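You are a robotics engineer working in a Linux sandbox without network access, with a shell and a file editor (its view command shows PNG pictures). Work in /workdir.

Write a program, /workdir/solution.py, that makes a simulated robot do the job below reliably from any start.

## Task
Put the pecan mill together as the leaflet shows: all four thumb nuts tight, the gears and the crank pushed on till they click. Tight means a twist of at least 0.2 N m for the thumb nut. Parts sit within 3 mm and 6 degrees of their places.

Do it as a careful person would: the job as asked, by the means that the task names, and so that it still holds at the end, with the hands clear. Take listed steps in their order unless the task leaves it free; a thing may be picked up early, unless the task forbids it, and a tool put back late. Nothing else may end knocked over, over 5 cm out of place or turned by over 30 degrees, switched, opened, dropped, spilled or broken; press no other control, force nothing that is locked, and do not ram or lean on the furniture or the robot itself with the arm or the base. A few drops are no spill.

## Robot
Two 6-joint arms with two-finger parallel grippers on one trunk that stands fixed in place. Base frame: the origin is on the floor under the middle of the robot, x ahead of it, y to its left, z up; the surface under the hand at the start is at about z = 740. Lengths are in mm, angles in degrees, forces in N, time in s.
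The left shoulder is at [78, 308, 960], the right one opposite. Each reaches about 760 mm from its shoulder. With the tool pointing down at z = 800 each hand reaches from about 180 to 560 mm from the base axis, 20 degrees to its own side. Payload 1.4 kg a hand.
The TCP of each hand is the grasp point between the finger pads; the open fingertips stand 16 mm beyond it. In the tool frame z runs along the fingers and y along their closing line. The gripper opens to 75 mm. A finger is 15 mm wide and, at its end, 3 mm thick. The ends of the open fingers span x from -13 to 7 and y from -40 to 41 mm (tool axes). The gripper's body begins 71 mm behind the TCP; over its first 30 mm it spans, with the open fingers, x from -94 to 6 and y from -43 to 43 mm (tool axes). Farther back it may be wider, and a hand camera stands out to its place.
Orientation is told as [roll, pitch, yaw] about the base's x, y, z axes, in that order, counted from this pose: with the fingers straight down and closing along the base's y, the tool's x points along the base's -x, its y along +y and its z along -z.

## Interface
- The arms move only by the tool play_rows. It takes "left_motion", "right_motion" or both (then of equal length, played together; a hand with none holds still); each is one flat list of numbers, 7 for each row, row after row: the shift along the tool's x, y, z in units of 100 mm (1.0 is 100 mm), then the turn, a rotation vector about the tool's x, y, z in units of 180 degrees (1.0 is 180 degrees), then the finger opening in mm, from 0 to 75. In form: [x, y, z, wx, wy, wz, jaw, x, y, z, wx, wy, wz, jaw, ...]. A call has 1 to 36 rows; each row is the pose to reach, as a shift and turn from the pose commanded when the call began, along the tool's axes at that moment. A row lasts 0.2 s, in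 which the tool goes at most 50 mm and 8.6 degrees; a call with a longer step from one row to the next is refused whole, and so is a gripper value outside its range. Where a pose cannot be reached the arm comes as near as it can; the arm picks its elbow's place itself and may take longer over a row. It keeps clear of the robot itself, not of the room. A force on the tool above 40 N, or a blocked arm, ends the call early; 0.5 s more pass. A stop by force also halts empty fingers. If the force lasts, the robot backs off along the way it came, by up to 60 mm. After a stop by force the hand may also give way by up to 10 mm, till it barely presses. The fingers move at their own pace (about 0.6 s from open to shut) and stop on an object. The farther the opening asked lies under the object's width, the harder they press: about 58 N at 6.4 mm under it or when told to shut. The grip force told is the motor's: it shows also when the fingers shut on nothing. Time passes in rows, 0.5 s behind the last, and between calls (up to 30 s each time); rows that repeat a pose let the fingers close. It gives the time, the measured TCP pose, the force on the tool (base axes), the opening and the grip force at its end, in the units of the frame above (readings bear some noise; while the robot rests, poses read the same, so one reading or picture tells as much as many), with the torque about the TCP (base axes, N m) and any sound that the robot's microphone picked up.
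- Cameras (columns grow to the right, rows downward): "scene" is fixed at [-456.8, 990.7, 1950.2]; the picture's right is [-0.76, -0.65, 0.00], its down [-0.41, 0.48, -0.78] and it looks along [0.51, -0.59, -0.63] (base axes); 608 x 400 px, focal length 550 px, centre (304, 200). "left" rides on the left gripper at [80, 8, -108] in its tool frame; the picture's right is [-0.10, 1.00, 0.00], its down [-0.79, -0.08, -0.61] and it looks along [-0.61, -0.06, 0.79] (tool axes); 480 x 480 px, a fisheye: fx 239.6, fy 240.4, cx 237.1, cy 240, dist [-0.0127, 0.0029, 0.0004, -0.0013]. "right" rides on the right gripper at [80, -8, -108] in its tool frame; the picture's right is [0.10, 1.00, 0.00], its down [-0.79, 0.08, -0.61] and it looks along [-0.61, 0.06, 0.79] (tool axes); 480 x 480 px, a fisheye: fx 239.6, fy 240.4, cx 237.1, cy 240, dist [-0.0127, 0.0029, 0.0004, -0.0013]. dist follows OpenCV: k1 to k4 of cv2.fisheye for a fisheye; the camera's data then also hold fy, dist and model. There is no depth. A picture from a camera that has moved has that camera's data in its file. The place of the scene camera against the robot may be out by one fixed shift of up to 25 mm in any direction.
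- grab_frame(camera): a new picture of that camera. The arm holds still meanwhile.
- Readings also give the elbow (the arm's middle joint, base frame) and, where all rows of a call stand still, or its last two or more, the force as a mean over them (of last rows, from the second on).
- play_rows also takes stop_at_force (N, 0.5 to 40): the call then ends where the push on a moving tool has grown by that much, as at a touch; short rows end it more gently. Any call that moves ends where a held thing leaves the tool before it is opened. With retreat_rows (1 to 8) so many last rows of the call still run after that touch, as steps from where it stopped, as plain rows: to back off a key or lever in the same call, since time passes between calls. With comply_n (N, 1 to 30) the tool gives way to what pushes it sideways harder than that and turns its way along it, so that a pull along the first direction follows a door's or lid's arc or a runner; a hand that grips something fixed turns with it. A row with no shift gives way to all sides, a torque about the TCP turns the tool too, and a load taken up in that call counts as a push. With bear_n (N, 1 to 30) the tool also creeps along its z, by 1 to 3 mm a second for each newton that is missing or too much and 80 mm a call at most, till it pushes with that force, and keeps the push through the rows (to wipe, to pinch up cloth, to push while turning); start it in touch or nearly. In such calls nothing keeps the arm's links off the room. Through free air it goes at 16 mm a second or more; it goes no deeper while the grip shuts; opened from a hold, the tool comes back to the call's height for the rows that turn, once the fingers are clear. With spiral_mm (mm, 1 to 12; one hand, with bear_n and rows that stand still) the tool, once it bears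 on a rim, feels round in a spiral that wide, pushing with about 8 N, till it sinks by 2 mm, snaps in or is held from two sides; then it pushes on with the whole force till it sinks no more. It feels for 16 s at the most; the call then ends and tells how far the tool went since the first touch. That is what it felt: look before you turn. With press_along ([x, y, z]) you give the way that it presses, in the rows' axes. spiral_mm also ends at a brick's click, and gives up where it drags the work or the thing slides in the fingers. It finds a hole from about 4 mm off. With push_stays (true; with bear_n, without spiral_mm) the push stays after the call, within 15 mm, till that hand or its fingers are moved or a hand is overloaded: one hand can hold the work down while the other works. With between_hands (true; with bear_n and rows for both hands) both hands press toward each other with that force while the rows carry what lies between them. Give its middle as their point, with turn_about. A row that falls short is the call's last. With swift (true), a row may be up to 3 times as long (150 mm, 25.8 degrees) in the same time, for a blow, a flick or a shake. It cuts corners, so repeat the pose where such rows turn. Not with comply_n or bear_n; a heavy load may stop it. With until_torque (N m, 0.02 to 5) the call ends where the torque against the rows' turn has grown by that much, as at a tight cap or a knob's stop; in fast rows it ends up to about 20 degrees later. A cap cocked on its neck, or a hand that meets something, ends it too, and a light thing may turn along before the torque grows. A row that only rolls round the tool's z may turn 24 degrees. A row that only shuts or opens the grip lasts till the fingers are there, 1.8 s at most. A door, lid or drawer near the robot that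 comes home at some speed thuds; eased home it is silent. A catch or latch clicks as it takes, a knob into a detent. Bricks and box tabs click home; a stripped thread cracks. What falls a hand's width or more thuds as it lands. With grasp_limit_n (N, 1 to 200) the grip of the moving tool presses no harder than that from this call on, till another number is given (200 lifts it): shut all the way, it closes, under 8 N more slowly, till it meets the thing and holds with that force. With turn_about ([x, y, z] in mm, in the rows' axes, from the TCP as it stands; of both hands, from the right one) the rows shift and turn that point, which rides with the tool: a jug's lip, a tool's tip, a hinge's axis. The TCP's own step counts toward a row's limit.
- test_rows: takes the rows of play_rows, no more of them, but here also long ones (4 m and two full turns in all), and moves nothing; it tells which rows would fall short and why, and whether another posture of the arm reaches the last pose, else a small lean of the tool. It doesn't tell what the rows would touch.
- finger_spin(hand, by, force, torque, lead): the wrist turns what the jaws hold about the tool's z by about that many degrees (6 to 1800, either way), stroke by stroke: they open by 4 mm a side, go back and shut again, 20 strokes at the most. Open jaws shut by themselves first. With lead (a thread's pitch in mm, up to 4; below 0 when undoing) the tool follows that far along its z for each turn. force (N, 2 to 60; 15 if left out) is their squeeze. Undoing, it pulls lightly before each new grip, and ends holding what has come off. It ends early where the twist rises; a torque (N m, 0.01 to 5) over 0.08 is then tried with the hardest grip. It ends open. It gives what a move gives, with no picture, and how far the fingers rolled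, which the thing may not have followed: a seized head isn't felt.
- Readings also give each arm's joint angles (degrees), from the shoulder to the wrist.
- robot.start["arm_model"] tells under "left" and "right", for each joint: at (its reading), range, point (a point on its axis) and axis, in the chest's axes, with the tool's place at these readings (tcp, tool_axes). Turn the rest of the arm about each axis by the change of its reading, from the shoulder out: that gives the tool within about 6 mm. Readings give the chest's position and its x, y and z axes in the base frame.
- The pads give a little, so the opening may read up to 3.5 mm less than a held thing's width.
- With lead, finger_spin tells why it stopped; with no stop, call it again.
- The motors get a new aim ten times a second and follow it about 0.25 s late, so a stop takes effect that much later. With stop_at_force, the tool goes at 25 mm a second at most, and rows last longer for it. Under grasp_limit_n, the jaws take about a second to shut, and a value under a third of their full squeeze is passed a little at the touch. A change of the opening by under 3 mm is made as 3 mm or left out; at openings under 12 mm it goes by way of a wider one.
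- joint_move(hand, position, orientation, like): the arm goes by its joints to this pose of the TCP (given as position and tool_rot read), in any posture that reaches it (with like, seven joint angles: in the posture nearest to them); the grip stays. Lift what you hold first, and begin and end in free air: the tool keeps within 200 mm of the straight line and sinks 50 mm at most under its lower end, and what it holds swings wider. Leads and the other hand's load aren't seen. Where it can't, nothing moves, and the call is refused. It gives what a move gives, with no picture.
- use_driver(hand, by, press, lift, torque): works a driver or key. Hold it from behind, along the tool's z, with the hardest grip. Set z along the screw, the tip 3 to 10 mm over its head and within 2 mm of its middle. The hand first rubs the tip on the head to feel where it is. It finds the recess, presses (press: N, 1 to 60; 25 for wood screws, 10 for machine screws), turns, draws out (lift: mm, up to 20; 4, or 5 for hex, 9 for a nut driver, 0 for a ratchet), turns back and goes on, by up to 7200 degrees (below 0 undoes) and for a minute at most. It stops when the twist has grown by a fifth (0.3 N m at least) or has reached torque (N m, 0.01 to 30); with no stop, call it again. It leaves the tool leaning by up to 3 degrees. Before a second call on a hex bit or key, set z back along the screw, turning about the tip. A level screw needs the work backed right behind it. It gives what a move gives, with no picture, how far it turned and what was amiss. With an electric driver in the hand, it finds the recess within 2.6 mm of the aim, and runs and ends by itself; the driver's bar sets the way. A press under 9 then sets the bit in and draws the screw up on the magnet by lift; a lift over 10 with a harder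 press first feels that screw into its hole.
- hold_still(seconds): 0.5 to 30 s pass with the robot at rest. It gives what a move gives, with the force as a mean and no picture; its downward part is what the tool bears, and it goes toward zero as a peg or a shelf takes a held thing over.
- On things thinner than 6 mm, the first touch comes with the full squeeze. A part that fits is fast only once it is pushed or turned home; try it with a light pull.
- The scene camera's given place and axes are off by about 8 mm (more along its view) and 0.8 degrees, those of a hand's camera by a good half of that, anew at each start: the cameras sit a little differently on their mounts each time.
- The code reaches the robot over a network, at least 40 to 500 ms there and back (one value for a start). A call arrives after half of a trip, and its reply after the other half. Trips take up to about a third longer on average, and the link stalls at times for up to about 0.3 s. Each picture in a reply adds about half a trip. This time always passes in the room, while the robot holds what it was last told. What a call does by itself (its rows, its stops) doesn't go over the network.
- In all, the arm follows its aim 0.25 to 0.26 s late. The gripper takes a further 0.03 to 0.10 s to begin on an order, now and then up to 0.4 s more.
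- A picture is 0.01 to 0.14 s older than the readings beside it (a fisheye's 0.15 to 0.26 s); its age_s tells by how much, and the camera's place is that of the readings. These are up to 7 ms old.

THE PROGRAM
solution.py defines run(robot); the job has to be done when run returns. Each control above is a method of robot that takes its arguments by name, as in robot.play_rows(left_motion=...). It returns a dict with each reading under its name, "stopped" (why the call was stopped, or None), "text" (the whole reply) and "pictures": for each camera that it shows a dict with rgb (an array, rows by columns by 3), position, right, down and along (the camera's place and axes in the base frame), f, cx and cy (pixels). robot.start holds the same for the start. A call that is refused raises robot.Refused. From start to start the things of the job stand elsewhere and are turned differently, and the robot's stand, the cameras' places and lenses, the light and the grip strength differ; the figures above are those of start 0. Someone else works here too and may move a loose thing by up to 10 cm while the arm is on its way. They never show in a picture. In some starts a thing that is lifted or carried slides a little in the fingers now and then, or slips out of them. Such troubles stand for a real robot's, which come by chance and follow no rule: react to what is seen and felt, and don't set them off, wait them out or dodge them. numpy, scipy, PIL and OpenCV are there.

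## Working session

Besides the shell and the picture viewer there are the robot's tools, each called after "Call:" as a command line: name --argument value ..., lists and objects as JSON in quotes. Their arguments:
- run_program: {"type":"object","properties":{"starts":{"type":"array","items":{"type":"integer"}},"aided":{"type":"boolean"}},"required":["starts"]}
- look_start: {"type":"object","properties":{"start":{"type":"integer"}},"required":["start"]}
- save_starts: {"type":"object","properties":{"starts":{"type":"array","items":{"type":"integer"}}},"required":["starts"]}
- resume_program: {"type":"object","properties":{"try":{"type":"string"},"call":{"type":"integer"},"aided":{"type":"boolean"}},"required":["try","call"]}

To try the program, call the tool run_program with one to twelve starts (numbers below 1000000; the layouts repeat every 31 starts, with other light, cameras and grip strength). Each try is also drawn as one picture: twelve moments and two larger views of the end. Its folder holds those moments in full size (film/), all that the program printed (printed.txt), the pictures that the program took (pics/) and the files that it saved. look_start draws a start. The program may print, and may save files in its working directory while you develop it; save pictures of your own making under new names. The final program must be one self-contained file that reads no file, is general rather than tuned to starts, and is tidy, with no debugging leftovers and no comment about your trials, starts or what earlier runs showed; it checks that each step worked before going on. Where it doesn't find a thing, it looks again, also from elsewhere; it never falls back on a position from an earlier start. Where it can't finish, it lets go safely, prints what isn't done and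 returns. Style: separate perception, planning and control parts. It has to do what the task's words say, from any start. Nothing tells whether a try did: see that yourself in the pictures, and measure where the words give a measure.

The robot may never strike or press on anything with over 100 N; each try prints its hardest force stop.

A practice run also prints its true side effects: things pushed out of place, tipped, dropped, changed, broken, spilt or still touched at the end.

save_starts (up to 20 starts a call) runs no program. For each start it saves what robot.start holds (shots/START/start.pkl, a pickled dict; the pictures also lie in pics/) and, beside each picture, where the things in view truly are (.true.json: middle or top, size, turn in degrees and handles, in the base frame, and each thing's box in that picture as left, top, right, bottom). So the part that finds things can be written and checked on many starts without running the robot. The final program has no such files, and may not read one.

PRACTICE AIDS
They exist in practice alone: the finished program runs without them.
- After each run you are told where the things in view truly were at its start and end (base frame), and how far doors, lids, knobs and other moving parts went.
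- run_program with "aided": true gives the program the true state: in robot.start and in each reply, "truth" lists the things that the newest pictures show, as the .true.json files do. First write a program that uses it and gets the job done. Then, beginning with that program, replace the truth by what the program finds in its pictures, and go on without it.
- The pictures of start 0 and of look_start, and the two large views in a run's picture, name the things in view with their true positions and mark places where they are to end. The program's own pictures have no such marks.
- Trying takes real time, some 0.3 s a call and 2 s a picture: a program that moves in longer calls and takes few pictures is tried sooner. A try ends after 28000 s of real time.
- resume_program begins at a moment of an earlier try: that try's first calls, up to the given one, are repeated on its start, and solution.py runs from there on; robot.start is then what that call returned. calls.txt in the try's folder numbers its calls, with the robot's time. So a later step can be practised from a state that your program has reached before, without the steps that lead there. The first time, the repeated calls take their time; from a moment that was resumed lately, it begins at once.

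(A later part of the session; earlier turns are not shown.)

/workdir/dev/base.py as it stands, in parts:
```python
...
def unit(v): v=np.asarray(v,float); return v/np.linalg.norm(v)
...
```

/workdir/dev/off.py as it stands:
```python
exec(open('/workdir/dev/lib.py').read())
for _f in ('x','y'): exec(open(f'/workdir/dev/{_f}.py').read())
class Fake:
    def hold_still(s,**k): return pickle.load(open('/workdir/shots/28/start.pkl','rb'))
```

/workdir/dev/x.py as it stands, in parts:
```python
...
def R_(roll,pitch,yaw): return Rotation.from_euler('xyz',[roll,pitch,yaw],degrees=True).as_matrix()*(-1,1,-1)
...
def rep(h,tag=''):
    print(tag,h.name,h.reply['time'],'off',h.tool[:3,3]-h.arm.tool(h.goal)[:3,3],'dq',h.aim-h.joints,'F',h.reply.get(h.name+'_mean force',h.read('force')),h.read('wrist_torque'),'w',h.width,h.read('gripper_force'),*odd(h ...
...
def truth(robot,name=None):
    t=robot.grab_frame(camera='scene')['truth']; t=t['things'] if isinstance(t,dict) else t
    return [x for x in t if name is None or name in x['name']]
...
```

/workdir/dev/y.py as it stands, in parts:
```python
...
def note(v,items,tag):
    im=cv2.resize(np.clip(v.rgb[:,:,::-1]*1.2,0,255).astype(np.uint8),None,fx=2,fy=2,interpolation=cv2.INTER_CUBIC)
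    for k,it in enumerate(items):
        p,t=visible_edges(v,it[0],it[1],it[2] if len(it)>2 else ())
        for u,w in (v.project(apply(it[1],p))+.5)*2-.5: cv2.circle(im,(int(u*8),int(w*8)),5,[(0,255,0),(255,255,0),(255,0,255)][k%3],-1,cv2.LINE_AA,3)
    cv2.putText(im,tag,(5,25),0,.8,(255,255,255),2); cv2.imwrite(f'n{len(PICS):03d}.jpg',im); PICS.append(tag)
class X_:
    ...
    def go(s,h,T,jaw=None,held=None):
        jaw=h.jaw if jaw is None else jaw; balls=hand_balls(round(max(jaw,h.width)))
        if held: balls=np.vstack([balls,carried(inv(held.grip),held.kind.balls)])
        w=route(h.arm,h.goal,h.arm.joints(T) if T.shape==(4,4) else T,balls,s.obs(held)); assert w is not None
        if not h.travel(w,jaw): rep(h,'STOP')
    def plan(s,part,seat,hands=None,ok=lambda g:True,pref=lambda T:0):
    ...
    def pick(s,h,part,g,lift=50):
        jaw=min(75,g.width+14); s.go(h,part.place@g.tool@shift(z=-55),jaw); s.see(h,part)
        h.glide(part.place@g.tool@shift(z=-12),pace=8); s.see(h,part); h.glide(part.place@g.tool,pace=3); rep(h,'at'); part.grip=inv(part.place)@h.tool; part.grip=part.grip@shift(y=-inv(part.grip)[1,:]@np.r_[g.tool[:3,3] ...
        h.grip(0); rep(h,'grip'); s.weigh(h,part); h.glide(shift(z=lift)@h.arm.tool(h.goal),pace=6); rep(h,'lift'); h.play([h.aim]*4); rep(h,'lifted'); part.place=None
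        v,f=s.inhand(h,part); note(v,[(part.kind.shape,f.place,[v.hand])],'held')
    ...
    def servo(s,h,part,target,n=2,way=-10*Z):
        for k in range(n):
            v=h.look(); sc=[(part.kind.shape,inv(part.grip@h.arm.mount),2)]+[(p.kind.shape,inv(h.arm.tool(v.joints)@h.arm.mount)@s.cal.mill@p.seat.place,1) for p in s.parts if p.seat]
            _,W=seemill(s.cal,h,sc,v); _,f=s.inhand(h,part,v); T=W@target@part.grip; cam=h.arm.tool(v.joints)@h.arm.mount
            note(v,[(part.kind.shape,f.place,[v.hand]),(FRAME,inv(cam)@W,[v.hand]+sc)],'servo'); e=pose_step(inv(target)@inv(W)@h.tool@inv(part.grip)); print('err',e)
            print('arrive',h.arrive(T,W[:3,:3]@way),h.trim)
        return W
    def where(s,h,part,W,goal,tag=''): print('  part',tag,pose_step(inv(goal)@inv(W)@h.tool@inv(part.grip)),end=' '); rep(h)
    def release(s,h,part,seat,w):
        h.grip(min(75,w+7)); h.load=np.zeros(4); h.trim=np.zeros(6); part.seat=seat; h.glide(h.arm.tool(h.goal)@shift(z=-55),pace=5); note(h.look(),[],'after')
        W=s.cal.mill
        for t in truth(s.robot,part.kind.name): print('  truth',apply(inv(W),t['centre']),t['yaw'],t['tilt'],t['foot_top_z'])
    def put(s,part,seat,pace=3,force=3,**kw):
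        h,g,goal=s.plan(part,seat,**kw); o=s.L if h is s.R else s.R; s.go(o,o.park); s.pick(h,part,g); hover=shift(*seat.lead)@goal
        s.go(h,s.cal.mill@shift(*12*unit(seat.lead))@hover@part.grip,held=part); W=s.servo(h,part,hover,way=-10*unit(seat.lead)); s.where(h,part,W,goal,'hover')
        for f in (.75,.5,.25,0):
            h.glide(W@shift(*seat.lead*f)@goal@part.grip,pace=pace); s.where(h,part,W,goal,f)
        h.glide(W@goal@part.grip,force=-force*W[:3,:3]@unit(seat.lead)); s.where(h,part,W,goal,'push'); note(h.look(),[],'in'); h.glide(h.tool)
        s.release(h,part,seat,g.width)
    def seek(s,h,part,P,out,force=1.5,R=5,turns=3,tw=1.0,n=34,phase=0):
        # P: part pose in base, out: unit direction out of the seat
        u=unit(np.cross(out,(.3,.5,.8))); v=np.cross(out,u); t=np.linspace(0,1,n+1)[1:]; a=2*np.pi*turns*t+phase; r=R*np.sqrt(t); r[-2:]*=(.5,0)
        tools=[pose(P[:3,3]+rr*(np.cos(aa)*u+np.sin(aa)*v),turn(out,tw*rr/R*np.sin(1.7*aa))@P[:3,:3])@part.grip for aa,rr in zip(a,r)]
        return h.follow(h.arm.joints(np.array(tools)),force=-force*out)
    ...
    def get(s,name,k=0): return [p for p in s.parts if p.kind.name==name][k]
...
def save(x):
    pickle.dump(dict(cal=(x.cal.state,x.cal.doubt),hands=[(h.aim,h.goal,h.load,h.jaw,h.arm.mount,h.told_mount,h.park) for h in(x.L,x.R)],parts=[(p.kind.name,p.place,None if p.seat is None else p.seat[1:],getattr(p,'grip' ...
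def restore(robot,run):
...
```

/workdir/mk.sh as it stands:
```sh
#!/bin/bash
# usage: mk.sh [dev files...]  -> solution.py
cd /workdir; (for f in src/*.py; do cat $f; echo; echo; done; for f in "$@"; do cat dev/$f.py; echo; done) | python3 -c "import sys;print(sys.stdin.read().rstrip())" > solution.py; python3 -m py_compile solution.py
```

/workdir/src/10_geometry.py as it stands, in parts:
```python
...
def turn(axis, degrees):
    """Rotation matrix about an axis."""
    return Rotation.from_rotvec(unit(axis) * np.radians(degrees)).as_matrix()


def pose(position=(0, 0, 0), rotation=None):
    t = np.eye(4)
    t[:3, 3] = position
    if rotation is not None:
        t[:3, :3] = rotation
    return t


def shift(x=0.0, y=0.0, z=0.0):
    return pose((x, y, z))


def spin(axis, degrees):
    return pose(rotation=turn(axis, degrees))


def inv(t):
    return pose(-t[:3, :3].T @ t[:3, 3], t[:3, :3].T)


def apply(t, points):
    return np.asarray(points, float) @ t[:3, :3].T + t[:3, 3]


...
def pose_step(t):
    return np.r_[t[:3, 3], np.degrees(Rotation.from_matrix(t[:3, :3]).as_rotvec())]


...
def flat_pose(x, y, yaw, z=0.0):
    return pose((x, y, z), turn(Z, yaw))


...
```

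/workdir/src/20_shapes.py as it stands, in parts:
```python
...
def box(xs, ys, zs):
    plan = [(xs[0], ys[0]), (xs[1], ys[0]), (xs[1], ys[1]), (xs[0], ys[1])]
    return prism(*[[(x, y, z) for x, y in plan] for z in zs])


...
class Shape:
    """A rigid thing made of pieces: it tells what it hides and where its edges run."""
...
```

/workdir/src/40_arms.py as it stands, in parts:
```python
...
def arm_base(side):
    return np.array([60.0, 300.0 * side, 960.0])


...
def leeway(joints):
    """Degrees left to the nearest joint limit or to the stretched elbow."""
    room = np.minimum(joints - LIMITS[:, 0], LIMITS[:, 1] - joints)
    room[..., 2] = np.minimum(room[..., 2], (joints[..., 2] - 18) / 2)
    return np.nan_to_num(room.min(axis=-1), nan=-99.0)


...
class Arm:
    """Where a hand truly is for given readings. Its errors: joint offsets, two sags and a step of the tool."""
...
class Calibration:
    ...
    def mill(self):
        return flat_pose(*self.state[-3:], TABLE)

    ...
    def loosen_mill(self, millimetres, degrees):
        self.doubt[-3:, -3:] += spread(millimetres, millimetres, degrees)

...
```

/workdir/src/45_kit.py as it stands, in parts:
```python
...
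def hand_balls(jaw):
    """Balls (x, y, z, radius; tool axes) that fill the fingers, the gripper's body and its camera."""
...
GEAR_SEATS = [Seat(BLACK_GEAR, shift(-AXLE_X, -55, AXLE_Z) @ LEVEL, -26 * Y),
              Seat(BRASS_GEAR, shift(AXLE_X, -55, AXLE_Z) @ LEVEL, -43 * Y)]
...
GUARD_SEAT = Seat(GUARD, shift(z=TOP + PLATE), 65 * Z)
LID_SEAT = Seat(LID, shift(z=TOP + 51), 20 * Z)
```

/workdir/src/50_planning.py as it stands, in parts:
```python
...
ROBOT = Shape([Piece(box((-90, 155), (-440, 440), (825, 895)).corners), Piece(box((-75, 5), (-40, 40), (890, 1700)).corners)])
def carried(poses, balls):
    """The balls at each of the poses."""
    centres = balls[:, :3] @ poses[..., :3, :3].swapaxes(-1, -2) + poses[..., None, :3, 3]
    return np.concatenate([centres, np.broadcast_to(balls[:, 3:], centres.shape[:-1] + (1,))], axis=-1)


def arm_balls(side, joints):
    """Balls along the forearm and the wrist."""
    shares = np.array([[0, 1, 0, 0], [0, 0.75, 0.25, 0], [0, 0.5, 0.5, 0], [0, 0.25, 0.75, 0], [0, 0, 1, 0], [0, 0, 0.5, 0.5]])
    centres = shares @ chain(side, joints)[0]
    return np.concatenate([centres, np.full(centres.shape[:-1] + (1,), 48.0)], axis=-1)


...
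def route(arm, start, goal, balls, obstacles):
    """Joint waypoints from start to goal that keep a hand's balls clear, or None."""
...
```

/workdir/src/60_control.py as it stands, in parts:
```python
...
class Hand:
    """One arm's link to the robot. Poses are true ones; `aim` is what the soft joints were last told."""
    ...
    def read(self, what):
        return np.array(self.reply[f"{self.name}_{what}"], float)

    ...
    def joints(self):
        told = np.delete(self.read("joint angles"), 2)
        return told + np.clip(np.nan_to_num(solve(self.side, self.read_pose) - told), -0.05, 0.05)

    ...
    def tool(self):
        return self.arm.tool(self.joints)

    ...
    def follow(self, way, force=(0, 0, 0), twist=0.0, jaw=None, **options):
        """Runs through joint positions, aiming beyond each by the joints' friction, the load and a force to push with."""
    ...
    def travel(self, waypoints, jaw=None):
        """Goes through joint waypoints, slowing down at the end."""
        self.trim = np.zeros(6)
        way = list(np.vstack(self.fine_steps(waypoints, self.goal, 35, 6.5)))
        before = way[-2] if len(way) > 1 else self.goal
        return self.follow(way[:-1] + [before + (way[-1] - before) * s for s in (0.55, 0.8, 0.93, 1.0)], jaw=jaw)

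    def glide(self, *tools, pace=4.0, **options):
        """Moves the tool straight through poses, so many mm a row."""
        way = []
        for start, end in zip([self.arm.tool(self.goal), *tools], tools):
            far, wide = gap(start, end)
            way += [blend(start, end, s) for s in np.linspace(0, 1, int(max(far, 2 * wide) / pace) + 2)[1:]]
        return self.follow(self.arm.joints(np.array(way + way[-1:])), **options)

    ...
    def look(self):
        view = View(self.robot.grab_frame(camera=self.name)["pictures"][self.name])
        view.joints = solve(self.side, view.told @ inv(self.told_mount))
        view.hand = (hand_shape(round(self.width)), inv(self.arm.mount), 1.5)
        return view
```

```bash
cd /workdir && cat > dev/e13.py <<'EOF'
def run(robot):
    x=restore(robot,'024'); x.cal.loosen_mill(3,1)
    def tr(name): print('     ',[(t['name'],t['centre'],t['yaw'],t['tilt'],t['foot_top_z']) for t in truth(robot) if name in t['name'] or 'frame' in t['name'] or name=='gear' and 'roller' in t['name']])
    p=x.get('black gear'); p.seat=None; p.place=flat_pose(254,-117,0,740); seat=GEAR_SEATS[0]
    h,g,goal=x.plan(p,seat); o=x.L if h is x.R else x.R; x.go(o,o.park); x.pick(h,p,g); hover=shift(*seat.lead)@goal
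    x.go(h,x.cal.mill@shift(*12*unit(seat.lead))@hover@p.grip,held=p); W=x.servo(h,p,hover,way=-10*unit(seat.lead)); x.where(h,p,W,goal,'hover')
    out=W[:3,:3]@unit(seat.lead); L=np.linalg.norm(seat.lead); dep=lambda:pose_step(inv(goal)@inv(W)@h.tool@inv(p.grip))[2]
    h.glide(shift(*out*(L-10))@W@goal@p.grip,pace=2); x.where(h,p,W,goal,'touch')
    for k in range(3):
        d=dep(); x.seek(h,p,shift(*out*d)@W@goal,out,2,3+k,tw=2,phase=2*k); x.where(h,p,W,goal,'seek'); note(h.look(),[],'seek')
        if dep()<L-12: break
    tr('gear')
    for F in (3,5,7,9,10,11,12,13,14):
        d=dep(); h.follow([h.arm.joints(shift(*out*max(0,d-4))@W@goal@p.grip)]*6,force=-F*out); x.where(h,p,W,goal,F)
        if 'snap' in h.reply['text']: break
    tr('gear'); note(h.look(),[],'in'); h.glide(h.tool); x.release(h,p,seat,g.width)
    for name,seat in (('finger guard',GUARD_SEAT),('hopper lid',LID_SEAT)):
        x.put(x.get(name),seat); tr(name[-3:])
    save(x)
    h=x.R; W=x.cal.mill; T=pose(apply(W,(115,0,45)),R_(20,0,0))
    x.go(h,shift(y=-30,z=30)@T,0); h.glide(T); h.glide(shift(y=160)@T,force=12*Y); rep(h); tr('lid'); h.glide(shift(y=-60)@h.tool)
EOF
./mk.sh x y e13
```

```text
(no output)
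```

Call:
resume_program --try "024_start28" --call 340 --aided true

```text
start 28: the program ran to its end; ended at 916 s after 110 calls; force stops 1, the hardest at 40 N; side effects: none; picture: runs/025_start28/film.png
truly, at the start (base frame, mm): mill frame middle [454.0, 3.0, 824.0], turned -91.0 degrees; catch box middle [273.0, 127.0, 762.0], turned 6.0 degrees; white bearing middle [465.0, 313.0, 752.0], turned -129.0 degrees; blue bearing middle [269.0, 410.0, 757.0], turned 76.0 degrees; white bearing middle [280.0, 265.0, 758.0], turned -90.0 degrees; blue bearing middle [607.0, -29.0, 757.0], turned 135.0 degrees; black roller middle [471.0, 215.0, 769.0], turned -90.0 degrees; silver roller middle [463.0, 147.0, 769.0], turned -90.0 degrees; hopper middle [455.0, -232.0, 770.0], turned -91.0 degrees; finger guard middle [237.0, -489.0, 762.0], turned 124.0 degrees; hopper lid middle [390.0, -427.0, 758.0], turned 43.0 degrees; black gear middle [254.0, -117.0, 750.0], turned 52.0 degrees; brass gear middle [236.0, -236.0, 750.0], turned 139.0 degrees; crank middle [263.0, -364.0, 751.0], turned 158.0 degrees; thumb nut middle [352.0, 1.0, 748.0], turned 179.0 degrees; thumb nut middle [271.0, -6.0, 748.0], turned -37.0 degrees
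truly, at the end (base frame, mm): mill frame middle [474.0, 34.0, 824.0], turned -75.0 degrees; catch box middle [273.0, 127.0, 762.0], turned 6.0 degrees; blue bearing middle [436.0, 23.0, 872.0], turned -74.0 degrees; white bearing middle [436.0, 22.0, 842.0], turned -75.0 degrees; blue bearing middle [607.0, -29.0, 757.0], turned 135.0 degrees; silver roller middle [469.0, 10.0, 854.0], turned -74.0 degrees; hopper middle [478.0, 35.0, 920.0], turned -75.0 degrees; hopper lid middle [478.0, 34.0, 961.0], turned -165.0 degrees; black gear middle [410.0, 35.0, 854.0], turned 106.0 degrees; brass gear middle [423.0, -3.0, 854.0], turned 93.0 degrees; crank middle [263.0, -364.0, 751.0], turned 158.0 degrees; thumb nut middle [352.0, 1.0, 748.0], turned 179.0 degrees; thumb nut middle [271.0, -6.0, 748.0], turned -37.0 degrees; thumb nut middle [351.0, -171.0, 748.0], turned -65.0 degrees; thumb nut middle [482.0, -409.0, 748.0], turned 78.0 degrees; end cap middle [260.0, 573.0, 757.0], turned -90.0 degrees
0.03  0.38  0.26] F [-0.42, 0.35, 1.24] [ 0.04  0.1  -0.02] w 22.2 57.8
lift right 857.1 off [-2.73  0.96 -1.42] dq [ 0.13 -0.79 -0.68  0.05  0.03  0.37] F [-0.6 -0.5 -1.3] [ 0.02 -0.03  0.02] w 22.2 58.7
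lifted right 858.5 off [-2.59  0.93 -1.35] dq [ 0.13 -0.79 -0.66  0.05  0.03  0.36] F [-0.2, -0.02, -1.42] [0.01 0.02 0.02] w 22.2 57.7
inhand 0.47 269 [ 0.37 -0.21  0.94 -0.79  0.27 -0.25]
mill right 0.73 145 [-2.37 -1.09 -1.68  0.41 -0.02  0.4 ]
inhand 0.55 270 [-0.41 -1.06  0.26 -0.3  -0.04 -0.02]
err [ 1.23  2.55 13.    0.23 -0.45 -0.28]
arrive 1.9273208366942503 [ 0.12 -0.19  0.08 -0.47 -0.2   0.03]
mill right 0.75 156 [-1.13 -0.98 -0.47  0.25 -0.11  0.36]
inhand 0.56 274 [-0.13 -0.19  0.21  0.06 -0.08  0.04]
err [-1.82 -0.06 -1.1   0.08  0.48 -0.17]
arrive 1.3880382332222085 [ 0.07 -0.1  -0.3  -0.53 -0.1  -0.03]
  part hover [ 0.49  1.32 17.75  0.24 -0.13 -0.18]  right 885.8 off [-0.42 -1.2  -2.25] dq [ 0.07 -0.86 -0.04 -1.06  0.27 -0.03] F [1.5 0.5 0.5] [0.02 0.01 0.03] w 22.2 57.8
  part 0.75 [-0.51 -1.46 14.54 -0.35  0.05  0.15]  right 887.0 off [ 0.49  1.28 -0.46] dq [ 0.08 -0.24 -0.07 -0.65 -0.28 -0.06] F [-1.3  0.2 -0.3] [-0.03 -0.01  0.  ] w 22.2 57.8
  part 0.5 [-0.15 -1.05 11.79 -0.12  0.16  0.03]  right 888.3 off [0.07 0.99 1.79] dq [-0.02 -0.84  0.33 -1.18  0.29 -0.08] F [ 2.8  0.8 -0.3] [ 0.03 -0.01  0.  ] w 22.2 58.3
  part 0.25 [-2.12 -0.48  5.93 -0.28  0.37 -0.11]  right 889.6 off [1.93 0.32 0.94] dq [-0.06 -0.16  0.07 -0.63 -0.12 -0.05] F [0.  1.1 0. ] [-0.02  0.05  0.  ] w 22.2 58.3
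  part 0 [-0.18 -1.51  2.46 -0.15  0.2   0.05]  right 890.9 off [0.07 1.43 2.46] dq [ 0.15 -0.14  0.46 -1.26 -0.17 -0.1 ] F [ 1.1 -0.6  1.3] [0.02 0.08 0.02] w 22.2 57.6
  part push [-0.96  0.05  1.63 -0.01  0.18 -0.11]  right 892.0 off [ 0.85 -0.05  1.64] dq [-0.14  0.87  1.15  0.53  0.26 -0.07] F [0.8 0.4 5.3] [ 0.06  0.09 -0.09] w 22.2 58.0
  truth [  0.48  -1.23 221.  ] 180.0 0 [943.0, 979.0]
      [('mill frame', [456.0, 4.0, 824.0], -91.0, 0, [740.0, 909.0]), ('hopper lid', [462.0, 4.0, 961.0], 180.0, 0, [943.0, 979.0])]
 right 911.6 off [0. 0. 0.] dq [0. 0. 0. 0. 0. 0.] F [ 2.1 -0.2  0.4] [ 0.   -0.01 -0.04] w 0.0 0.0 stops so far: 1, the hardest at 40 N stopped in row 24 (right hand): the force on the tool passed its limit at 40 N (the readings are from after the stop); the commanded pose is now the measured one
      [('mill frame', [474.0, 34.0, 824.0], -75.0, 0, [740.0, 909.0]), ('hopper lid', [478.0, 34.0, 961.0], -165.0, 0, [943.0, 979.0])]
```

```bash
cd /workdir && cut -c1-330 runs/025_start28/printed.txt
```

```text
plan black gear 2.14 right 20 z [-0.24  0.24 -0.94] -> [ 0.94  0.   -0.34]
see black gear 0.46 197 [ 0.47 -0.13  0.09 -0.29  0.02 -1.19]
see black gear 0.47 181 [-0.24  0.84  0.41 -0.15 -0.33 -0.37]
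at right 716.5 off [-0.36 -1.52  1.92] dq [ 0.64  0.97  0.4  -1.01  0.27  0.91] F [ 0.7 -1.7  2.3] [ 0.   -0.02  0.01] w 33.6 0.1
grip right 717.8 off [-1.39  0.52  2.34] dq [ 0.24  1.07  0.32 -0.93  0.42  0.33] F [1.29, -0.81, 4.43] [-0.12  0.06  0.02] w 19.4 57.6
lift right 720.5 off [-1.   -1.06 -0.59] dq [ 0.06 -0.55 -0.84  0.75  0.22 -0.36] F [ 1.2 -0.3 -1.3] [ 0.03 -0.02 -0.03] w 19.4 58.2
lifted right 721.9 off [-1.04 -1.02 -0.61] dq [ 0.05 -0.55 -0.84  0.75  0.22 -0.38] F [-0.04, -0.06, -0.77] [ 0.04  0.   -0.01] w 19.4 58.0
inhand 0.53 153 [-1.64  0.05  1.23  0.13  0.51  0.65]
mill right 0.59 393 [ 1.46  3.54  0.89  0.3  -0.1  -0.97]
inhand 0.45 151 [-0.31 -0.05  1.76 -0.77  0.22 -0.68]
err [-4.2  -0.02 18.86  0.58  0.03  0.43]
arrive 0.2750566999797516 [-0.07 -0.11 -0.2  -0.38 -0.08 -0.18]
mill right 0.6 403 [-0.23  0.45  0.84  0.23 -0.08 -0.03]
inhand 0.4 153 [ 0.54  0.17 -1.59  0.58 -0.62  0.16]
err [-0.77  0.21 -1.25  0.68  0.04  0.07]
arrive 0.1900892367427781 [-0.07 -0.11 -0.2  -0.38 -0.08 -0.18]
  part hover [-0.03 -0.03 26.44  0.25 -0.04 -0.05]  right 741.8 off [-0.43 -0.14  0.07] dq [-0.26  0.72 -0.85 -0.95 -0.14 -0.57] F [-0.5 -1.5  1.4] [-0.02  0.   -0.01] w 19.2 58.5
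  part touch [-0.58 -0.21 16.86  0.01 -0.02  0.22]  right 743.9 off [-0.86 -0.54 -0.27] dq [-0.39  0.58 -0.79 -1.05 -0.55 -0.58] F [-0.9 -0.8 -0.3] [ 0.02  0.03 -0.05] w 19.2 58.1
  part seek [ 1.12 -1.61 14.24 -0.27 -0.15 -0.49]  right 751.4 off [ 2.58 -0.39  1.8 ] dq [ 0.04 -0.8  -0.22  0.09  1.33 -0.24] F [ 0.8  0.8 -1.3] [0.03 0.04 0.03] w 19.2 57.5
  part seek [ 0.4  -2.01  9.35 -0.84  0.21 -0.43]  right 759.1 off [ 4.83 -0.91  1.53] dq [-0.21 -1.2  -0.49 -0.35 -0.03  0.34] F [-0.5 -0.2 -1.1] [ 0.   -0.03  0.04] w 19.0 57.5
      [('mill frame', [456.0, 4.0, 824.0], -91.0, 0, [740.0, 909.0]), ('black roller', [454.0, 23.0, 855.0], -91.0, 90, [834.0, 875.0]), ('silver roller', [445.0, -17.0, 854.0], -91.0, 90, [834.0, 875.0]), ('black gear', [390.0, 24.0, 856.0], 89.0, 90, [832.0, 879.0]), ('brass gear', [397.0, -15.0, 854.0], 80.0, 90, [835.0, 874.
  part 3 [-0.66 -1.69  2.44 -0.49  0.11 -0.36]  right 761.5 off [ 2.86 -1.54  0.62] dq [-0.59  0.36 -1.1  -1.53  0.48 -0.55] F [-3.11, -1.19, 0.02] [ 0.01 -0.05  0.  ] w 19.0 58.3
  part 5 [-1.28 -1.05  1.74 -0.15 -0.12  0.49]  right 763.4 off [-1.78 -1.56 -0.25] dq [-1.69  0.48 -1.69 -1.93  0.7  -0.33] F [-7.94, -1.72, 0.63] [ 0.04 -0.05 -0.1 ] w 19.0 57.6
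  part 7 [-0.77 -1.03  1.27 -0.25  0.11  0.22]  right 765.3 off [-1.29 -1.12  0.13] dq [-2.12  0.4  -1.62 -3.25  1.3   0.08] F [-9.7, -1.55, 0.68] [ 0.01 -0.02 -0.08] w 19.0 58.2
  part 9 [-0.99 -1.18  0.77 -0.29  0.12  0.46]  right 767.2 off [-0.8  -1.35  0.08] dq [-2.55  0.23 -1.72 -5.07  1.85 -0.62] F [-12.16, -2.1, 0.59] [ 0.02  0.03 -0.09] w 19.0 58.5
  part 10 [-0.86 -1.35  0.67 -0.27  0.16  0.42]  right 769.1 off [-0.7  -1.38  0.3 ] dq [-2.76 -0.45 -1.39 -5.58  2.22 -0.23] F [-11.84, -0.43, 0.04] [ 0.01  0.07 -0.09] w 19.0 57.8
  part 11 [-1.09 -1.24  0.44 -0.28  0.15  0.44]  right 771.0 off [-0.47 -1.46  0.06] dq [-2.96  0.16 -1.51 -5.89  2.54 -0.16] F [-12.66, -0.62, 1.06] [-0.03  0.02 -0.08] w 19.0 58.0
  part 12 [-0.42 -1.4   0.41 -0.31  0.12  0.2 ]  right 772.8 off [-0.44 -1.12  0.63] dq [-3.2  -0.49 -1.67 -6.2   2.9  -0.27] F [-12.72, 0.6, 0.07] [-0.01  0.06 -0.06] w 19.0 58.2
  part 13 [-0.86 -1.21 -0.13 -0.22  0.07  0.39]  right 774.7 off [ 0.1  -1.33  0.2 ] dq [-3.34  0.08 -1.76 -6.49  3.32 -0.43] F [-14.04, -0.72, 0.35] [ 0.    0.06 -0.04] w 19.0 58.0
  part 14 [-0.72 -1.3  -0.23 -0.33  0.16  0.14]  right 776.6 off [ 0.2  -1.26  0.36] dq [-3.35 -0.64 -1.88 -6.91  3.61  0.2 ] F [-13.85, 0.18, 0.1] [-0.02  0.08 -0.02] w 19.0 58.4
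      [('mill frame', [456.0, 4.0, 824.0], -91.0, 0, [740.0, 909.0]), ('black roller', [455.0, 24.0, 854.0], -91.0, 90, [834.0, 875.0]), ('silver roller', [445.0, -16.0, 854.0], -91.0, 90, [834.0, 875.0]), ('black gear', [397.0, 26.0, 855.0], 90.0, 90, [831.0, 878.0]), ('brass gear', [397.0, -15.0, 854.0], 78.0, 90, [835.0, 874.
  truth [-19.4  -67.96 114.  ] 89.0 90 [830.0, 878.0]
plan finger guard 1.56 right 13.6 z [ 0.41  0.28 -0.87] -> [ 0.5  -0.01 -0.87]
see finger guard 0.9 309 [-1.9  -3.39  0.16  0.05  0.22  0.83]
see finger guard 0.88 308 [-0.67 -1.47  0.06  0.07 -0.06  0.24]
at right 800.0 off [-1.6   0.47 -1.02] dq [ 0.39  0.38  0.56 -0.84 -0.55  0.72] F [ 0.1  0.4 -0.2] [0.   0.03 0.02] w 27.0 0.0
grip right 801.3 off [-1.07  0.48 -1.3 ] dq [ 0.29  0.45  0.36 -0.44 -0.55  0.72] F [-0.68, -0.71, 3.08] [-0.09 -0.04  0.  ] w 12.3 57.7
lift right 804.0 off [-0.86  0.42 -0.36] dq [ 0.09 -0.7  -0.59  0.47 -0.53  0.42] F [ 0.2 -0.2 -0.1] [-0.02  0.   -0.01] w 12.5 58.0
lifted right 805.4 off [-1.    0.52 -0.35] dq [ 0.1  -0.64 -0.65  0.49 -0.53  0.42] F [0.17, 0.2, -1.03] [-0.03  0.    0.02] w 12.5 58.4
inhand 0.84 265 [-0.01 -0.21  1.02  0.04  0.14 -0.16]
mill right 0.63 264 [-0.99 -1.23 -1.93 -0.43 -0.1   0.49]
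inhand 0.72 264 [-0.18  0.14  0.41  0.22 -0.12  0.26]
err [-0.77  3.36 13.5  -0.07  0.02 -0.22]
arrive 0.8517433372479976 [-0.04 -0.24  0.26 -0.23 -0.02  0.06]
mill right 0.67 254 [ 0.71 -0.01 -0.73 -0.3  -0.02  0.16]
inhand 0.85 265 [ 0.12 -0.08  0.08 -0.22 -0.26 -0.21]
err [ 0.73  0.61  0.28  0.21  0.02 -0.4 ]
arrive 0.6321844310101663 [-0.04 -0.24  0.26 -0.23 -0.02  0.06]
  part hover [ 0.08  0.77 65.16  0.23 -0.09  0.31]  right 825.0 off [-0.63  0.02  0.18] dq [-0.21 -0.96  0.64 -0.85 -0.09 -0.14] F [ 1.5  1.3 -0.6] [0.   0.03 0.01] w 12.5 57.6
  part 0.75 [-0.74  0.92 47.96  0.03 -0.   -0.25]  right 827.1 off [-0.91 -0.72 -0.78] dq [-0.06 -0.67 -0.1  -0.47  0.38  0.25] F [2.  0.9 2. ] [-0.01  0.02  0.02] w 12.5 57.7
  part 0.5 [ 0.18  1.05 32.24  0.12 -0.1   0.34]  right 829.1 off [-0.98  0.12 -0.25] dq [-0.05 -0.74  0.14 -0.48 -0.16 -0.14] F [1.7 2.  0.8] [-0.01  0.02  0.  ] w 12.5 57.6
  part 0.25 [-0.24  0.46 17.47 -0.13  0.01 -0.39]  right 831.2 off [-0.53 -0.21  1.22] dq [-0.13 -0.86  0.65 -0.97  0.18  0.09] F [1.1 0.9 0.2] [-0.03  0.03 -0.03] w 12.5 58.2
  part 0 [-0.05  0.69  2.71  0.28 -0.05  0.16]  right 833.3 off [-0.52 -0.08  2.73] dq [-0.2   0.36  1.37 -1.61 -0.14 -0.28] F [-0.4  0.   1.1] [-0.12 -0.01 -0.03] w 12.5 58.3
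  part push [ 0.08  0.89  2.64  0.18 -0.06  0.07]  right 834.4 off [-0.77  0.06  2.65] dq [-0.04  0.79  1.84 -0.38  0.22  0.49] F [-1.   0.8  3.7] [-0.05 -0.06  0.  ] w 12.5 57.7
  truth [  1.14  -3.19 177.  ] 90.0 0 [895.0, 940.0]
      [('mill frame', [456.0, 4.0, 824.0], -91.0, 0, [740.0, 909.0]), ('finger guard', [461.0, 3.0, 917.0], 90.0, 0, [895.0, 940.0])]
plan hopper lid 0.96 right 24 z [ 0.14 -0.63 -0.77] -> [ 0.33  0.55 -0.77]
see hopper lid 0.63 312 [ 1.89 -2.43 -2.63  0.47  0.47  0.6 ]
see hopper lid 0.53 298 [ 0.28 -1.1   0.39 -0.62  0.37 -0.1 ]
at right 853.1 off [ 0.23 -1.35  2.11] dq [-0.04  1.08 -0.45 -0.43  0.45  0.17] F [-1.7  0.7  0.5] [-0.02  0.02 -0.03] w 38.6 0.2
grip right 854.4 off [ 1.79 -1.39  2.55] dq [-0.11  1.08 -0.45 -0.03  0.38  0.26] F [-0.42, 0.35, 1.24] [ 0.04  0.1  -0.02] w 22.2 57.8
lift right 857.1 off [-2.73  0.96 -1.42] dq [ 0.13 -0.79 -0.68  0.05  0.03  0.37] F [-0.6 -0.5 -1.3] [ 0.02 -0.03  0.02] w 22.2 58.7
lifted right 858.5 off [-2.59  0.93 -1.35] dq [ 0.13 -0.79 -0.66  0.05  0.03  0.36] F [-0.2, -0.02, -1.42] [0.01 0.02 0.02] w 22.2 57.7
inhand 0.47 269 [ 0.37 -0.21  0.94 -0.79  0.27 -0.25]
mill right 0.73 145 [-2.37 -1.09 -1.68  0.41 -0.02  0.4 ]
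inhand 0.55 270 [-0.41 -1.06  0.26 -0.3  -0.04 -0.02]
err [ 1.23  2.55 13.    0.23 -0.45 -0.28]
arrive 1.9273208366942503 [ 0.12 -0.19  0.08 -0.47 -0.2   0.03]
mill right 0.75 156 [-1.13 -0.98 -0.47  0.25 -0.11  0.36]
inhand 0.56 274 [-0.13 -0.19  0.21  0.06 -0.08  0.04]
err [-1.82 -0.06 -1.1   0.08  0.48 -0.17]
arrive 1.3880382332222085 [ 0.07 -0.1  -0.3  -0.53 -0.1  -0.03]
  part hover [ 0.49  1.32 17.75  0.24 -0.13 -0.18]  right 885.8 off [-0.42 -1.2  -2.25] dq [ 0.07 -0.86 -0.04 -1.06  0.27 -0.03] F [1.5 0.5 0.5] [0.02 0.01 0.03] w 22.2 57.8
  part 0.75 [-0.51 -1.46 14.54 -0.35  0.05  0.15]  right 887.0 off [ 0.49  1.28 -0.46] dq [ 0.08 -0.24 -0.07 -0.65 -0.28 -0.06] F [-1.3  0.2 -0.3] [-0.03 -0.01  0.  ] w 22.2 57.8
  part 0.5 [-0.15 -1.05 11.79 -0.12  0.16  0.03]  right 888.3 off [0.07 0.99 1.79] dq [-0.02 -0.84  0.33 -1.18  0.29 -0.08] F [ 2.8  0.8 -0.3] [ 0.03 -0.01  0.  ] w 22.2 58.3
  part 0.25 [-2.12 -0.48  5.93 -0.28  0.37 -0.11]  right 889.6 off [1.93 0.32 0.94] dq [-0.06 -0.16  0.07 -0.63 -0.12 -0.05] F [0.  1.1 0. ] [-0.02  0.05  0.  ] w 22.2 58.3
  part 0 [-0.18 -1.51  2.46 -0.15  0.2   0.05]  right 890.9 off [0.07 1.43 2.46] dq [ 0.15 -0.14  0.46 -1.26 -0.17 -0.1 ] F [ 1.1 -0.6  1.3] [0.02 0.08 0.02] w 22.2 57.6
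  part push [-0.96  0.05  1.63 -0.01  0.18 -0.11]  right 892.0 off [ 0.85 -0.05  1.64] dq [-0.14  0.87  1.15  0.53  0.26 -0.07] F [0.8 0.4 5.3] [ 0.06  0.09 -0.09] w 22.2 58.0
  truth [  0.48  -1.23 221.  ] 180.0 0 [943.0, 979.0]
      [('mill frame', [456.0, 4.0, 824.0], -91.0, 0, [740.0, 909.0]), ('hopper lid', [462.0, 4.0, 961.0], 180.0, 0, [943.0, 979.0])]
 right 911.6 off [0. 0. 0.] dq [0. 0. 0. 0. 0. 0.] F [ 2.1 -0.2  0.4] [ 0.   -0.01 -0.04] w 0.0 0.0 stops so far: 1, the hardest at 40 N stopped in row 24 (right hand): the force on the tool passed its limit at 40 N (the readings are from after the stop); the commanded pose is now the measured one
      [('mill frame', [474.0, 34.0, 824.0], -75.0, 0, [740.0, 909.0]), ('hopper lid', [478.0, 34.0, 961.0], -165.0, 0, [943.0, 979.0])]
```

View /workdir/runs/025_start28/film.png

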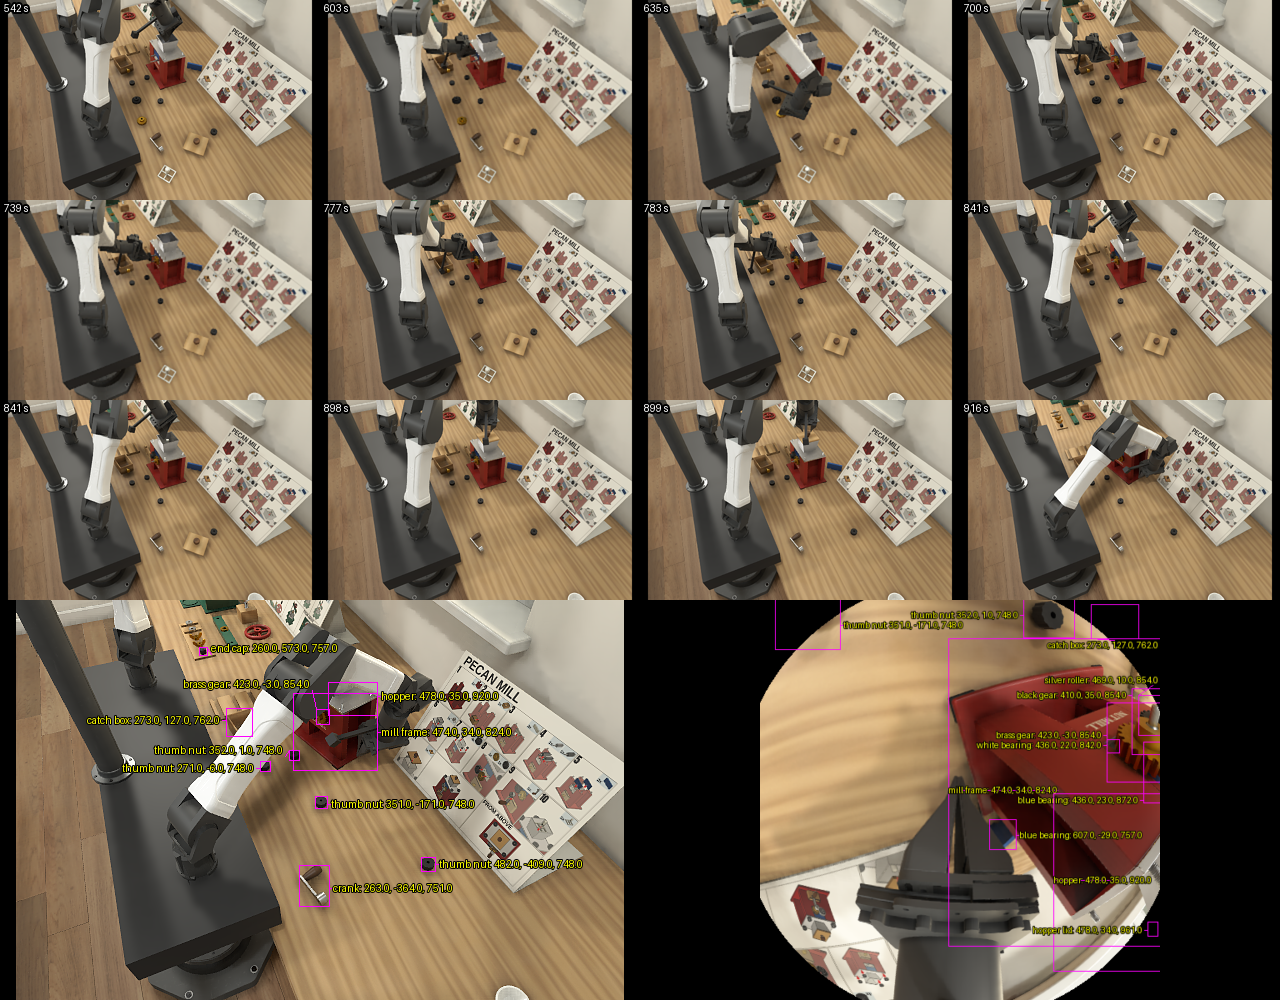

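```bash
cd /workdir && df -h . | tail -1; du -sh runs shots; cat >> src/50_planning.py <<'EOF'


SURVEY = [(300, 450, 0), (480, 400, 90), (500, 210, -90), (430, 70, 50), (380, 60, -70), (300, 180, 0)]
OVERHEAD = 955.0


def downward(x, y, z, yaw):
    return flat_pose(x, y, yaw, z) @ spin(Y, 180)


def lookouts(arm, target, distances, lowest=OVERHEAD):
    """Joint positions at which a hand's camera sees a spot clear of the fingers."""
    sight = np.array([-0.31, 0, 0.95])
    tools = np.array([pose(target, turn(Z, yaw) @ turn(Y, 180 + pitch) @ turn(X, roll)) @ shift(*-far * sight - arm.mount[:3, 3])
                      for yaw in range(0, 360, 20) for pitch in (-50, -35, -20, -5, 10) for roll in (-30, -15, 0, 15, 30)
                      for far in distances])
    joints = arm.joints(tools)
    balls = np.concatenate([carried(tools, hand_balls(75)), arm_balls(arm.side, joints)], axis=1)
    return joints[(leeway(joints) > 6) & ((balls[..., 2] - balls[..., 3]).min(axis=1) > lowest - 18)]


def spread_out(choices, taken, count):
    """So many of the choices, each as unlike the taken ones as can be."""
    taken = list(taken)
    for _ in range(count if len(choices) else 0):
        taken.append(choices[np.linalg.norm(choices[:, None] - np.array(taken), axis=2).min(axis=1).argmax()])
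        yield taken[-1]
EOF
cat > dev/t8.py <<'EOF'
exec(open('/workdir/dev/off.py').read())
x=restore(Fake(),'019'); h=x.L; h.arm.errors=Arm.EXPECTED
S=[h.arm.joints(downward(a,b,OVERHEAD,c)) for a,b,c in SURVEY]
for q in S: print(q,leeway(q))
for t in ((450,0),(660,30),(320,100),(390,-100)):
    c=lookouts(h.arm,np.r_[t,830],(250,300,360)); print(t,len(c))
    for q in spread_out(c,S,4): T=h.arm.tool(q); print('   ',q,T[:3,3],T[:3,2])
EOF
python3 dev/t8.py
```

```text
/dev/vda        252G  2.1G   80G   3% /
501M	runs
122M	shots
[-27.84  10.92  98.53  70.73  90.   -27.84] 17.265915606813607
[-18.92  41.17  54.2   84.64  90.    71.08] 3.3556119193067815
[ 16.94  47.07  43.89  89.05  90.   -73.06] -1.0531081642755993
[26.24 41.18 54.19 84.65 90.   76.24] 3.3492174125694163
[ 40.02  39.09  57.71  83.22  90.   -29.98] 4.782002133222207
[ 22.91   8.15 101.81  70.25  90.    22.91] 17.75178926795421
(450, 0) 147
    [ 46.16  -0.16 114.48  34.72  96.69 -98.37] [376.97  60.27 979.7 ] [ 0.44 -0.29 -0.85]
    [ 65.82  -1.3  112.37  42.94 127.9   87.11] [270.36  -4.26 982.23] [ 0.7  -0.06 -0.71]
    [ 35.49 -29.03 142.51  16.43  86.55  -2.9 ] [295.69 122.39 959.11] [ 0.59 -0.49 -0.64]
    [  1.66  10.55 104.28  51.71  41.39 -72.2 ] [410.46 192.95 959.11] [ 0.13 -0.75 -0.64]
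(660, 30) 57
    [ 12.8   13.5  105.14  14.34  69.5  -18.28] [505.69 152.39 959.11] [ 0.59 -0.49 -0.64]
    [  7.1   27.02  79.27  39.63  58.57 -73.48] [564.07 186.27 977.79] [ 0.41 -0.58 -0.71]
    [ 43.28  31.14  72.94  42.21 121.84   3.16] [476.7   25.05 977.79] [ 0.7   0.06 -0.71]
    [ 35.97  19.93  89.48  29.74 111.14  58.43] [480.36  25.74 982.23] [ 0.7  -0.06 -0.71]
(320, 100) 196
    [ 99.88  -9.51 124.76  76.77 139.   105.15] [123.12  94.57 959.11] [ 0.77 -0.   -0.64]
    [ 55.89 -38.03 139.43  49.21 101.59 -89.85] [246.97 160.27 979.7 ] [ 0.44 -0.29 -0.85]
    [ -23.96   -5.07  121.27   80.32   41.98 -111.14] [280.46 292.95 959.11] [ 0.13 -0.75 -0.64]
    [ 25.14 -77.32 149.85  58.68  78.67  -9.68] [165.69 222.39 959.11] [ 0.59 -0.49 -0.64]
(390, -100) 137
    [  54.32    3.92  110.32   34.12   90.55 -108.53] [341.99 -18.39 979.7 ] [ 0.31 -0.42 -0.85]
    [ 46.57   5.46 107.38  35.48  89.91 109.28] [326.59 -42.43 985.04] [ 0.36 -0.38 -0.85]
    [ 64.97 -18.21 135.77  15.06 108.87  16.67] [235.69  22.39 959.11] [ 0.59 -0.49 -0.64]
    [ 85.17  28.83  78.99  66.47 139.76  82.52] [ 193.12 -105.43  959.11] [ 0.77 -0.   -0.64]
```

```bash
cd /workdir && cat > dev/t8.py <<'EOF'
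exec(open('/workdir/dev/off.py').read())
x=restore(Fake(),'019'); h=x.L; h.arm.errors=Arm.EXPECTED
for a,b,c,l in [(300, 450, 0,0), (510, 430, 80,12), (540, 230, -90,14), (470, 50, 40,14), (390, 30, -70,12), (300, 190, 0,0)]:
    T=downward(a,b,OVERHEAD,c); o=unit((T[:3,3]-arm_base(1))*(1,1,0)); T[:3,:3]=turn(np.cross(o,Z),l)@T[:3,:3]
    q=h.arm.joints(T); print(q.round(),leeway(q),(T@h.arm.mount)[:3,3],(T@h.arm.mount)[:3,2])
EOF
python3 dev/t8.py
```

```text
[-28.  11.  99.  71.  90. -28.] 17.265915606813607 [ 216.05  455.43 1063.19] [ 0.61 -0.05 -0.79]
[-21.  40.  57.  71.  89.  59.] 16.685017577734385 [ 469.34  342.28 1052.13] [ 0.31  0.64 -0.71]
[ 14.  38.  60.  67.  91. -76.] 20.54635675585267 [ 519.73  317.7  1058.34] [ 0.14 -0.64 -0.76]
[26. 39. 58. 68. 89. 66.] 19.608660795330152 [ 380.66   13.33 1052.24] [ 0.66  0.26 -0.71]
[ 42.  32.  68.  68.  91. -28.] 20.273757300234237 [ 350.16  124.03 1046.39] [ 0.28 -0.69 -0.67]
[ 21.   7. 103.  70.  90.  21.] 17.866793563453598 [ 216.05  195.43 1063.19] [ 0.61 -0.05 -0.79]
```

```bash
cd /workdir && python3 - <<'EOF'
p='src/50_planning.py'; s=open(p).read()
a=s.index('SURVEY = ['); b=s.index('def lookouts')
s=s[:a]+'''SURVEY = np.array([[-28, 11, 99, 71, 90, -28], [-21, 40, 57, 71, 89, 59], [14, 38, 60, 67, 91, -76],
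                   [42, 32, 68, 68, 91, -28], [26, 39, 58, 68, 89, 66], [21, 7, 103, 70, 90, 21]], float)
PARK = np.array([-45, 0, 105, 70, 90, -15], float)
OVERHEAD = 955.0


'''+s[b:]
open(p,'w').write(s)
EOF
cat > dev/d1.py <<'EOF'
def run(robot):
    T=lambda r:(r['truth']['things'] if isinstance(r['truth'],dict) else r['truth'])
    L,R=Hand(robot,'left'),Hand(robot,'right'); log=[]; things=list(T(robot.start))
    def pack(pic): return dict(pic,rgb=cv2.imencode('.png',np.asarray(pic['rgb'],np.uint8))[1])
    def snap(h,tag):
        r=robot.grab_frame(camera=h.name); things.extend(T(r)); log.append(dict(hand=h.name,tag=tag,pic=pack(r['pictures'][h.name]),width=h.width,joints=h.joints))
    for h in (L,R): h.travel([PARK])
    for h in (L,R):
        for q in SURVEY:
            if not h.travel([q]): rep(h,'STOP')
            snap(h,'survey')
        f=[t for t in things if 'mill frame' in t['name']][0]
        for q in spread_out(lookouts(h.arm,np.r_[f['centre'][:2],830],(250,300,360)),SURVEY,4):
            w=route(h.arm,h.goal,q,hand_balls(75),[(ROBOT,np.eye(4)),(Shape([box((-500,1500),(-900,900),(700,925))]),np.eye(4))])
            if w is None: print('noroute'); continue
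            if not h.travel(w): rep(h,'STOP')
            snap(h,'mill')
        h.travel(route(h.arm,h.goal,PARK,hand_balls(75),[(ROBOT,np.eye(4)),(Shape([box((-500,1500),(-900,900),(700,925))]),np.eye(4))]))
    st={k:v for k,v in robot.start.items() if k!='truth'}; st['pictures']={k:pack(v) for k,v in st['pictures'].items()}
    pickle.dump(dict(start=st,log=log,things=list({(t['name'],tuple(t['centre'])):t for t in things}.values())),open('survey.pkl','wb'))
EOF
./mk.sh x d1
```

```text
(no output)
```

Call:
run_program --starts '[62,63]' --aided true

```text
start 62: the program ran to its end; ended at 132 s after 44 calls; force stops 0; side effects: none; picture: runs/026_start62/film.png
truly, at the start (base frame, mm): mill frame middle [518.0, -6.0, 824.0], turned -93.0 degrees; catch box middle [355.0, 104.0, 762.0], turned 64.0 degrees; white bearing middle [284.0, 263.0, 752.0], turned -79.0 degrees; blue bearing middle [719.0, 88.0, 757.0], turned 103.0 degrees; white bearing middle [464.0, 430.0, 752.0], turned -142.0 degrees; blue bearing middle [670.0, 309.0, 757.0], turned -163.0 degrees; black roller middle [571.0, 215.0, 769.0], turned -90.0 degrees; silver roller middle [563.0, 147.0, 769.0], turned -90.0 degrees; hopper middle [577.0, -276.0, 770.0], turned -83.0 degrees; finger guard middle [300.0, -464.0, 762.0], turned -144.0 degrees; hopper lid middle [534.0, -494.0, 758.0], turned -57.0 degrees; black gear middle [316.0, -135.0, 750.0], turned -157.0 degrees; brass gear middle [457.0, -384.0, 750.0], turned 122.0 degrees; crank middle [349.0, -328.0, 751.0], turned 116.0 degrees; thumb nut middle [674.0, 11.0, 748.0], turned 155.0 degrees; thumb nut middle [356.0, -35.0, 748.0], turned 56.0 degrees
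truly, at the end (base frame, mm): mill frame middle [518.0, -6.0, 824.0], turned -93.0 degrees; catch box middle [355.0, 104.0, 762.0], turned 64.0 degrees; white bearing middle [284.0, 263.0, 752.0], turned -79.0 degrees; blue bearing middle [719.0, 88.0, 757.0], turned 103.0 degrees; white bearing middle [464.0, 430.0, 752.0], turned -142.0 degrees; blue bearing middle [670.0, 309.0, 757.0], turned -163.0 degrees; black roller middle [571.0, 215.0, 769.0], turned -90.0 degrees; silver roller middle [563.0, 147.0, 769.0], turned -90.0 degrees; hopper middle [577.0, -276.0, 770.0], turned -83.0 degrees; finger guard middle [300.0, -464.0, 762.0], turned -144.0 degrees; hopper lid middle [534.0, -494.0, 758.0], turned -57.0 degrees; black gear middle [316.0, -135.0, 750.0], turned -157.0 degrees; brass gear middle [457.0, -384.0, 750.0], turned 122.0 degrees; crank middle [349.0, -328.0, 751.0], turned 116.0 degrees; thumb nut middle [674.0, 11.0, 748.0], turned 155.0 degrees; thumb nut middle [356.0, -35.0, 748.0], turned 56.0 degrees

start 63: the program ran to its end; ended at 112 s after 44 calls; force stops 0; side effects: none; picture: runs/026_start63/film.png
truly, at the start (base frame, mm): mill frame middle [615.0, 24.0, 824.0], turned 90.0 degrees; catch box middle [407.0, 173.0, 762.0], turned -96.0 degrees; white bearing middle [390.0, 409.0, 752.0], turned -157.0 degrees; blue bearing middle [476.0, 387.0, 745.0], turned 2.0 degrees; white bearing middle [450.0, 1.0, 752.0], turned 158.0 degrees; blue bearing middle [593.0, 372.0, 757.0], turned -1.0 degrees; black roller middle [700.0, 284.0, 769.0], turned -85.0 degrees; silver roller middle [698.0, 216.0, 769.0], turned -85.0 degrees; hopper middle [632.0, -216.0, 770.0], turned -79.0 degrees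; finger guard middle [511.0, -141.0, 762.0], turned 101.0 degrees; hopper lid middle [501.0, -409.0, 758.0], turned -67.0 degrees; black gear middle [443.0, -65.0, 750.0], turned 130.0 degrees; brass gear middle [398.0, -383.0, 750.0], turned 125.0 degrees; crank middle [419.0, -153.0, 751.0], turned 150.0 degrees; thumb nut middle [387.0, 89.0, 748.0], turned 4.0 degrees; thumb nut middle [349.0, -170.0, 748.0], turned 114.0 degrees
truly, at the end (base frame, mm): mill frame middle [615.0, 24.0, 824.0], turned 90.0 degrees; catch box middle [407.0, 173.0, 762.0], turned -96.0 degrees; blue bearing middle [476.0, 387.0, 745.0], turned 2.0 degrees; white bearing middle [450.0, 1.0, 752.0], turned 158.0 degrees; blue bearing middle [593.0, 372.0, 757.0], turned -1.0 degrees; black roller middle [700.0, 284.0, 769.0], turned -85.0 degrees; silver roller middle [698.0, 216.0, 769.0], turned -85.0 degrees; hopper middle [632.0, -216.0, 770.0], turned -79.0 degrees; finger guard middle [511.0, -141.0, 762.0], turned 101.0 degrees; hopper lid middle [501.0, -409.0, 758.0], turned -67.0 degrees; black gear middle [443.0, -65.0, 750.0], turned 130.0 degrees; brass gear middle [398.0, -383.0, 750.0], turned 125.0 degrees; crank middle [419.0, -153.0, 751.0], turned 150.0 degrees; thumb nut middle [387.0, 89.0, 748.0], turned 4.0 degrees; thumb nut middle [349.0, -170.0, 748.0], turned 114.0 degrees; thumb nut middle [338.0, -361.0, 748.0], turned 106.0 degrees
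```

```bash
cd /workdir; ls runs | tail -3
```

```text
025_start28
026_start62
026_start63
```

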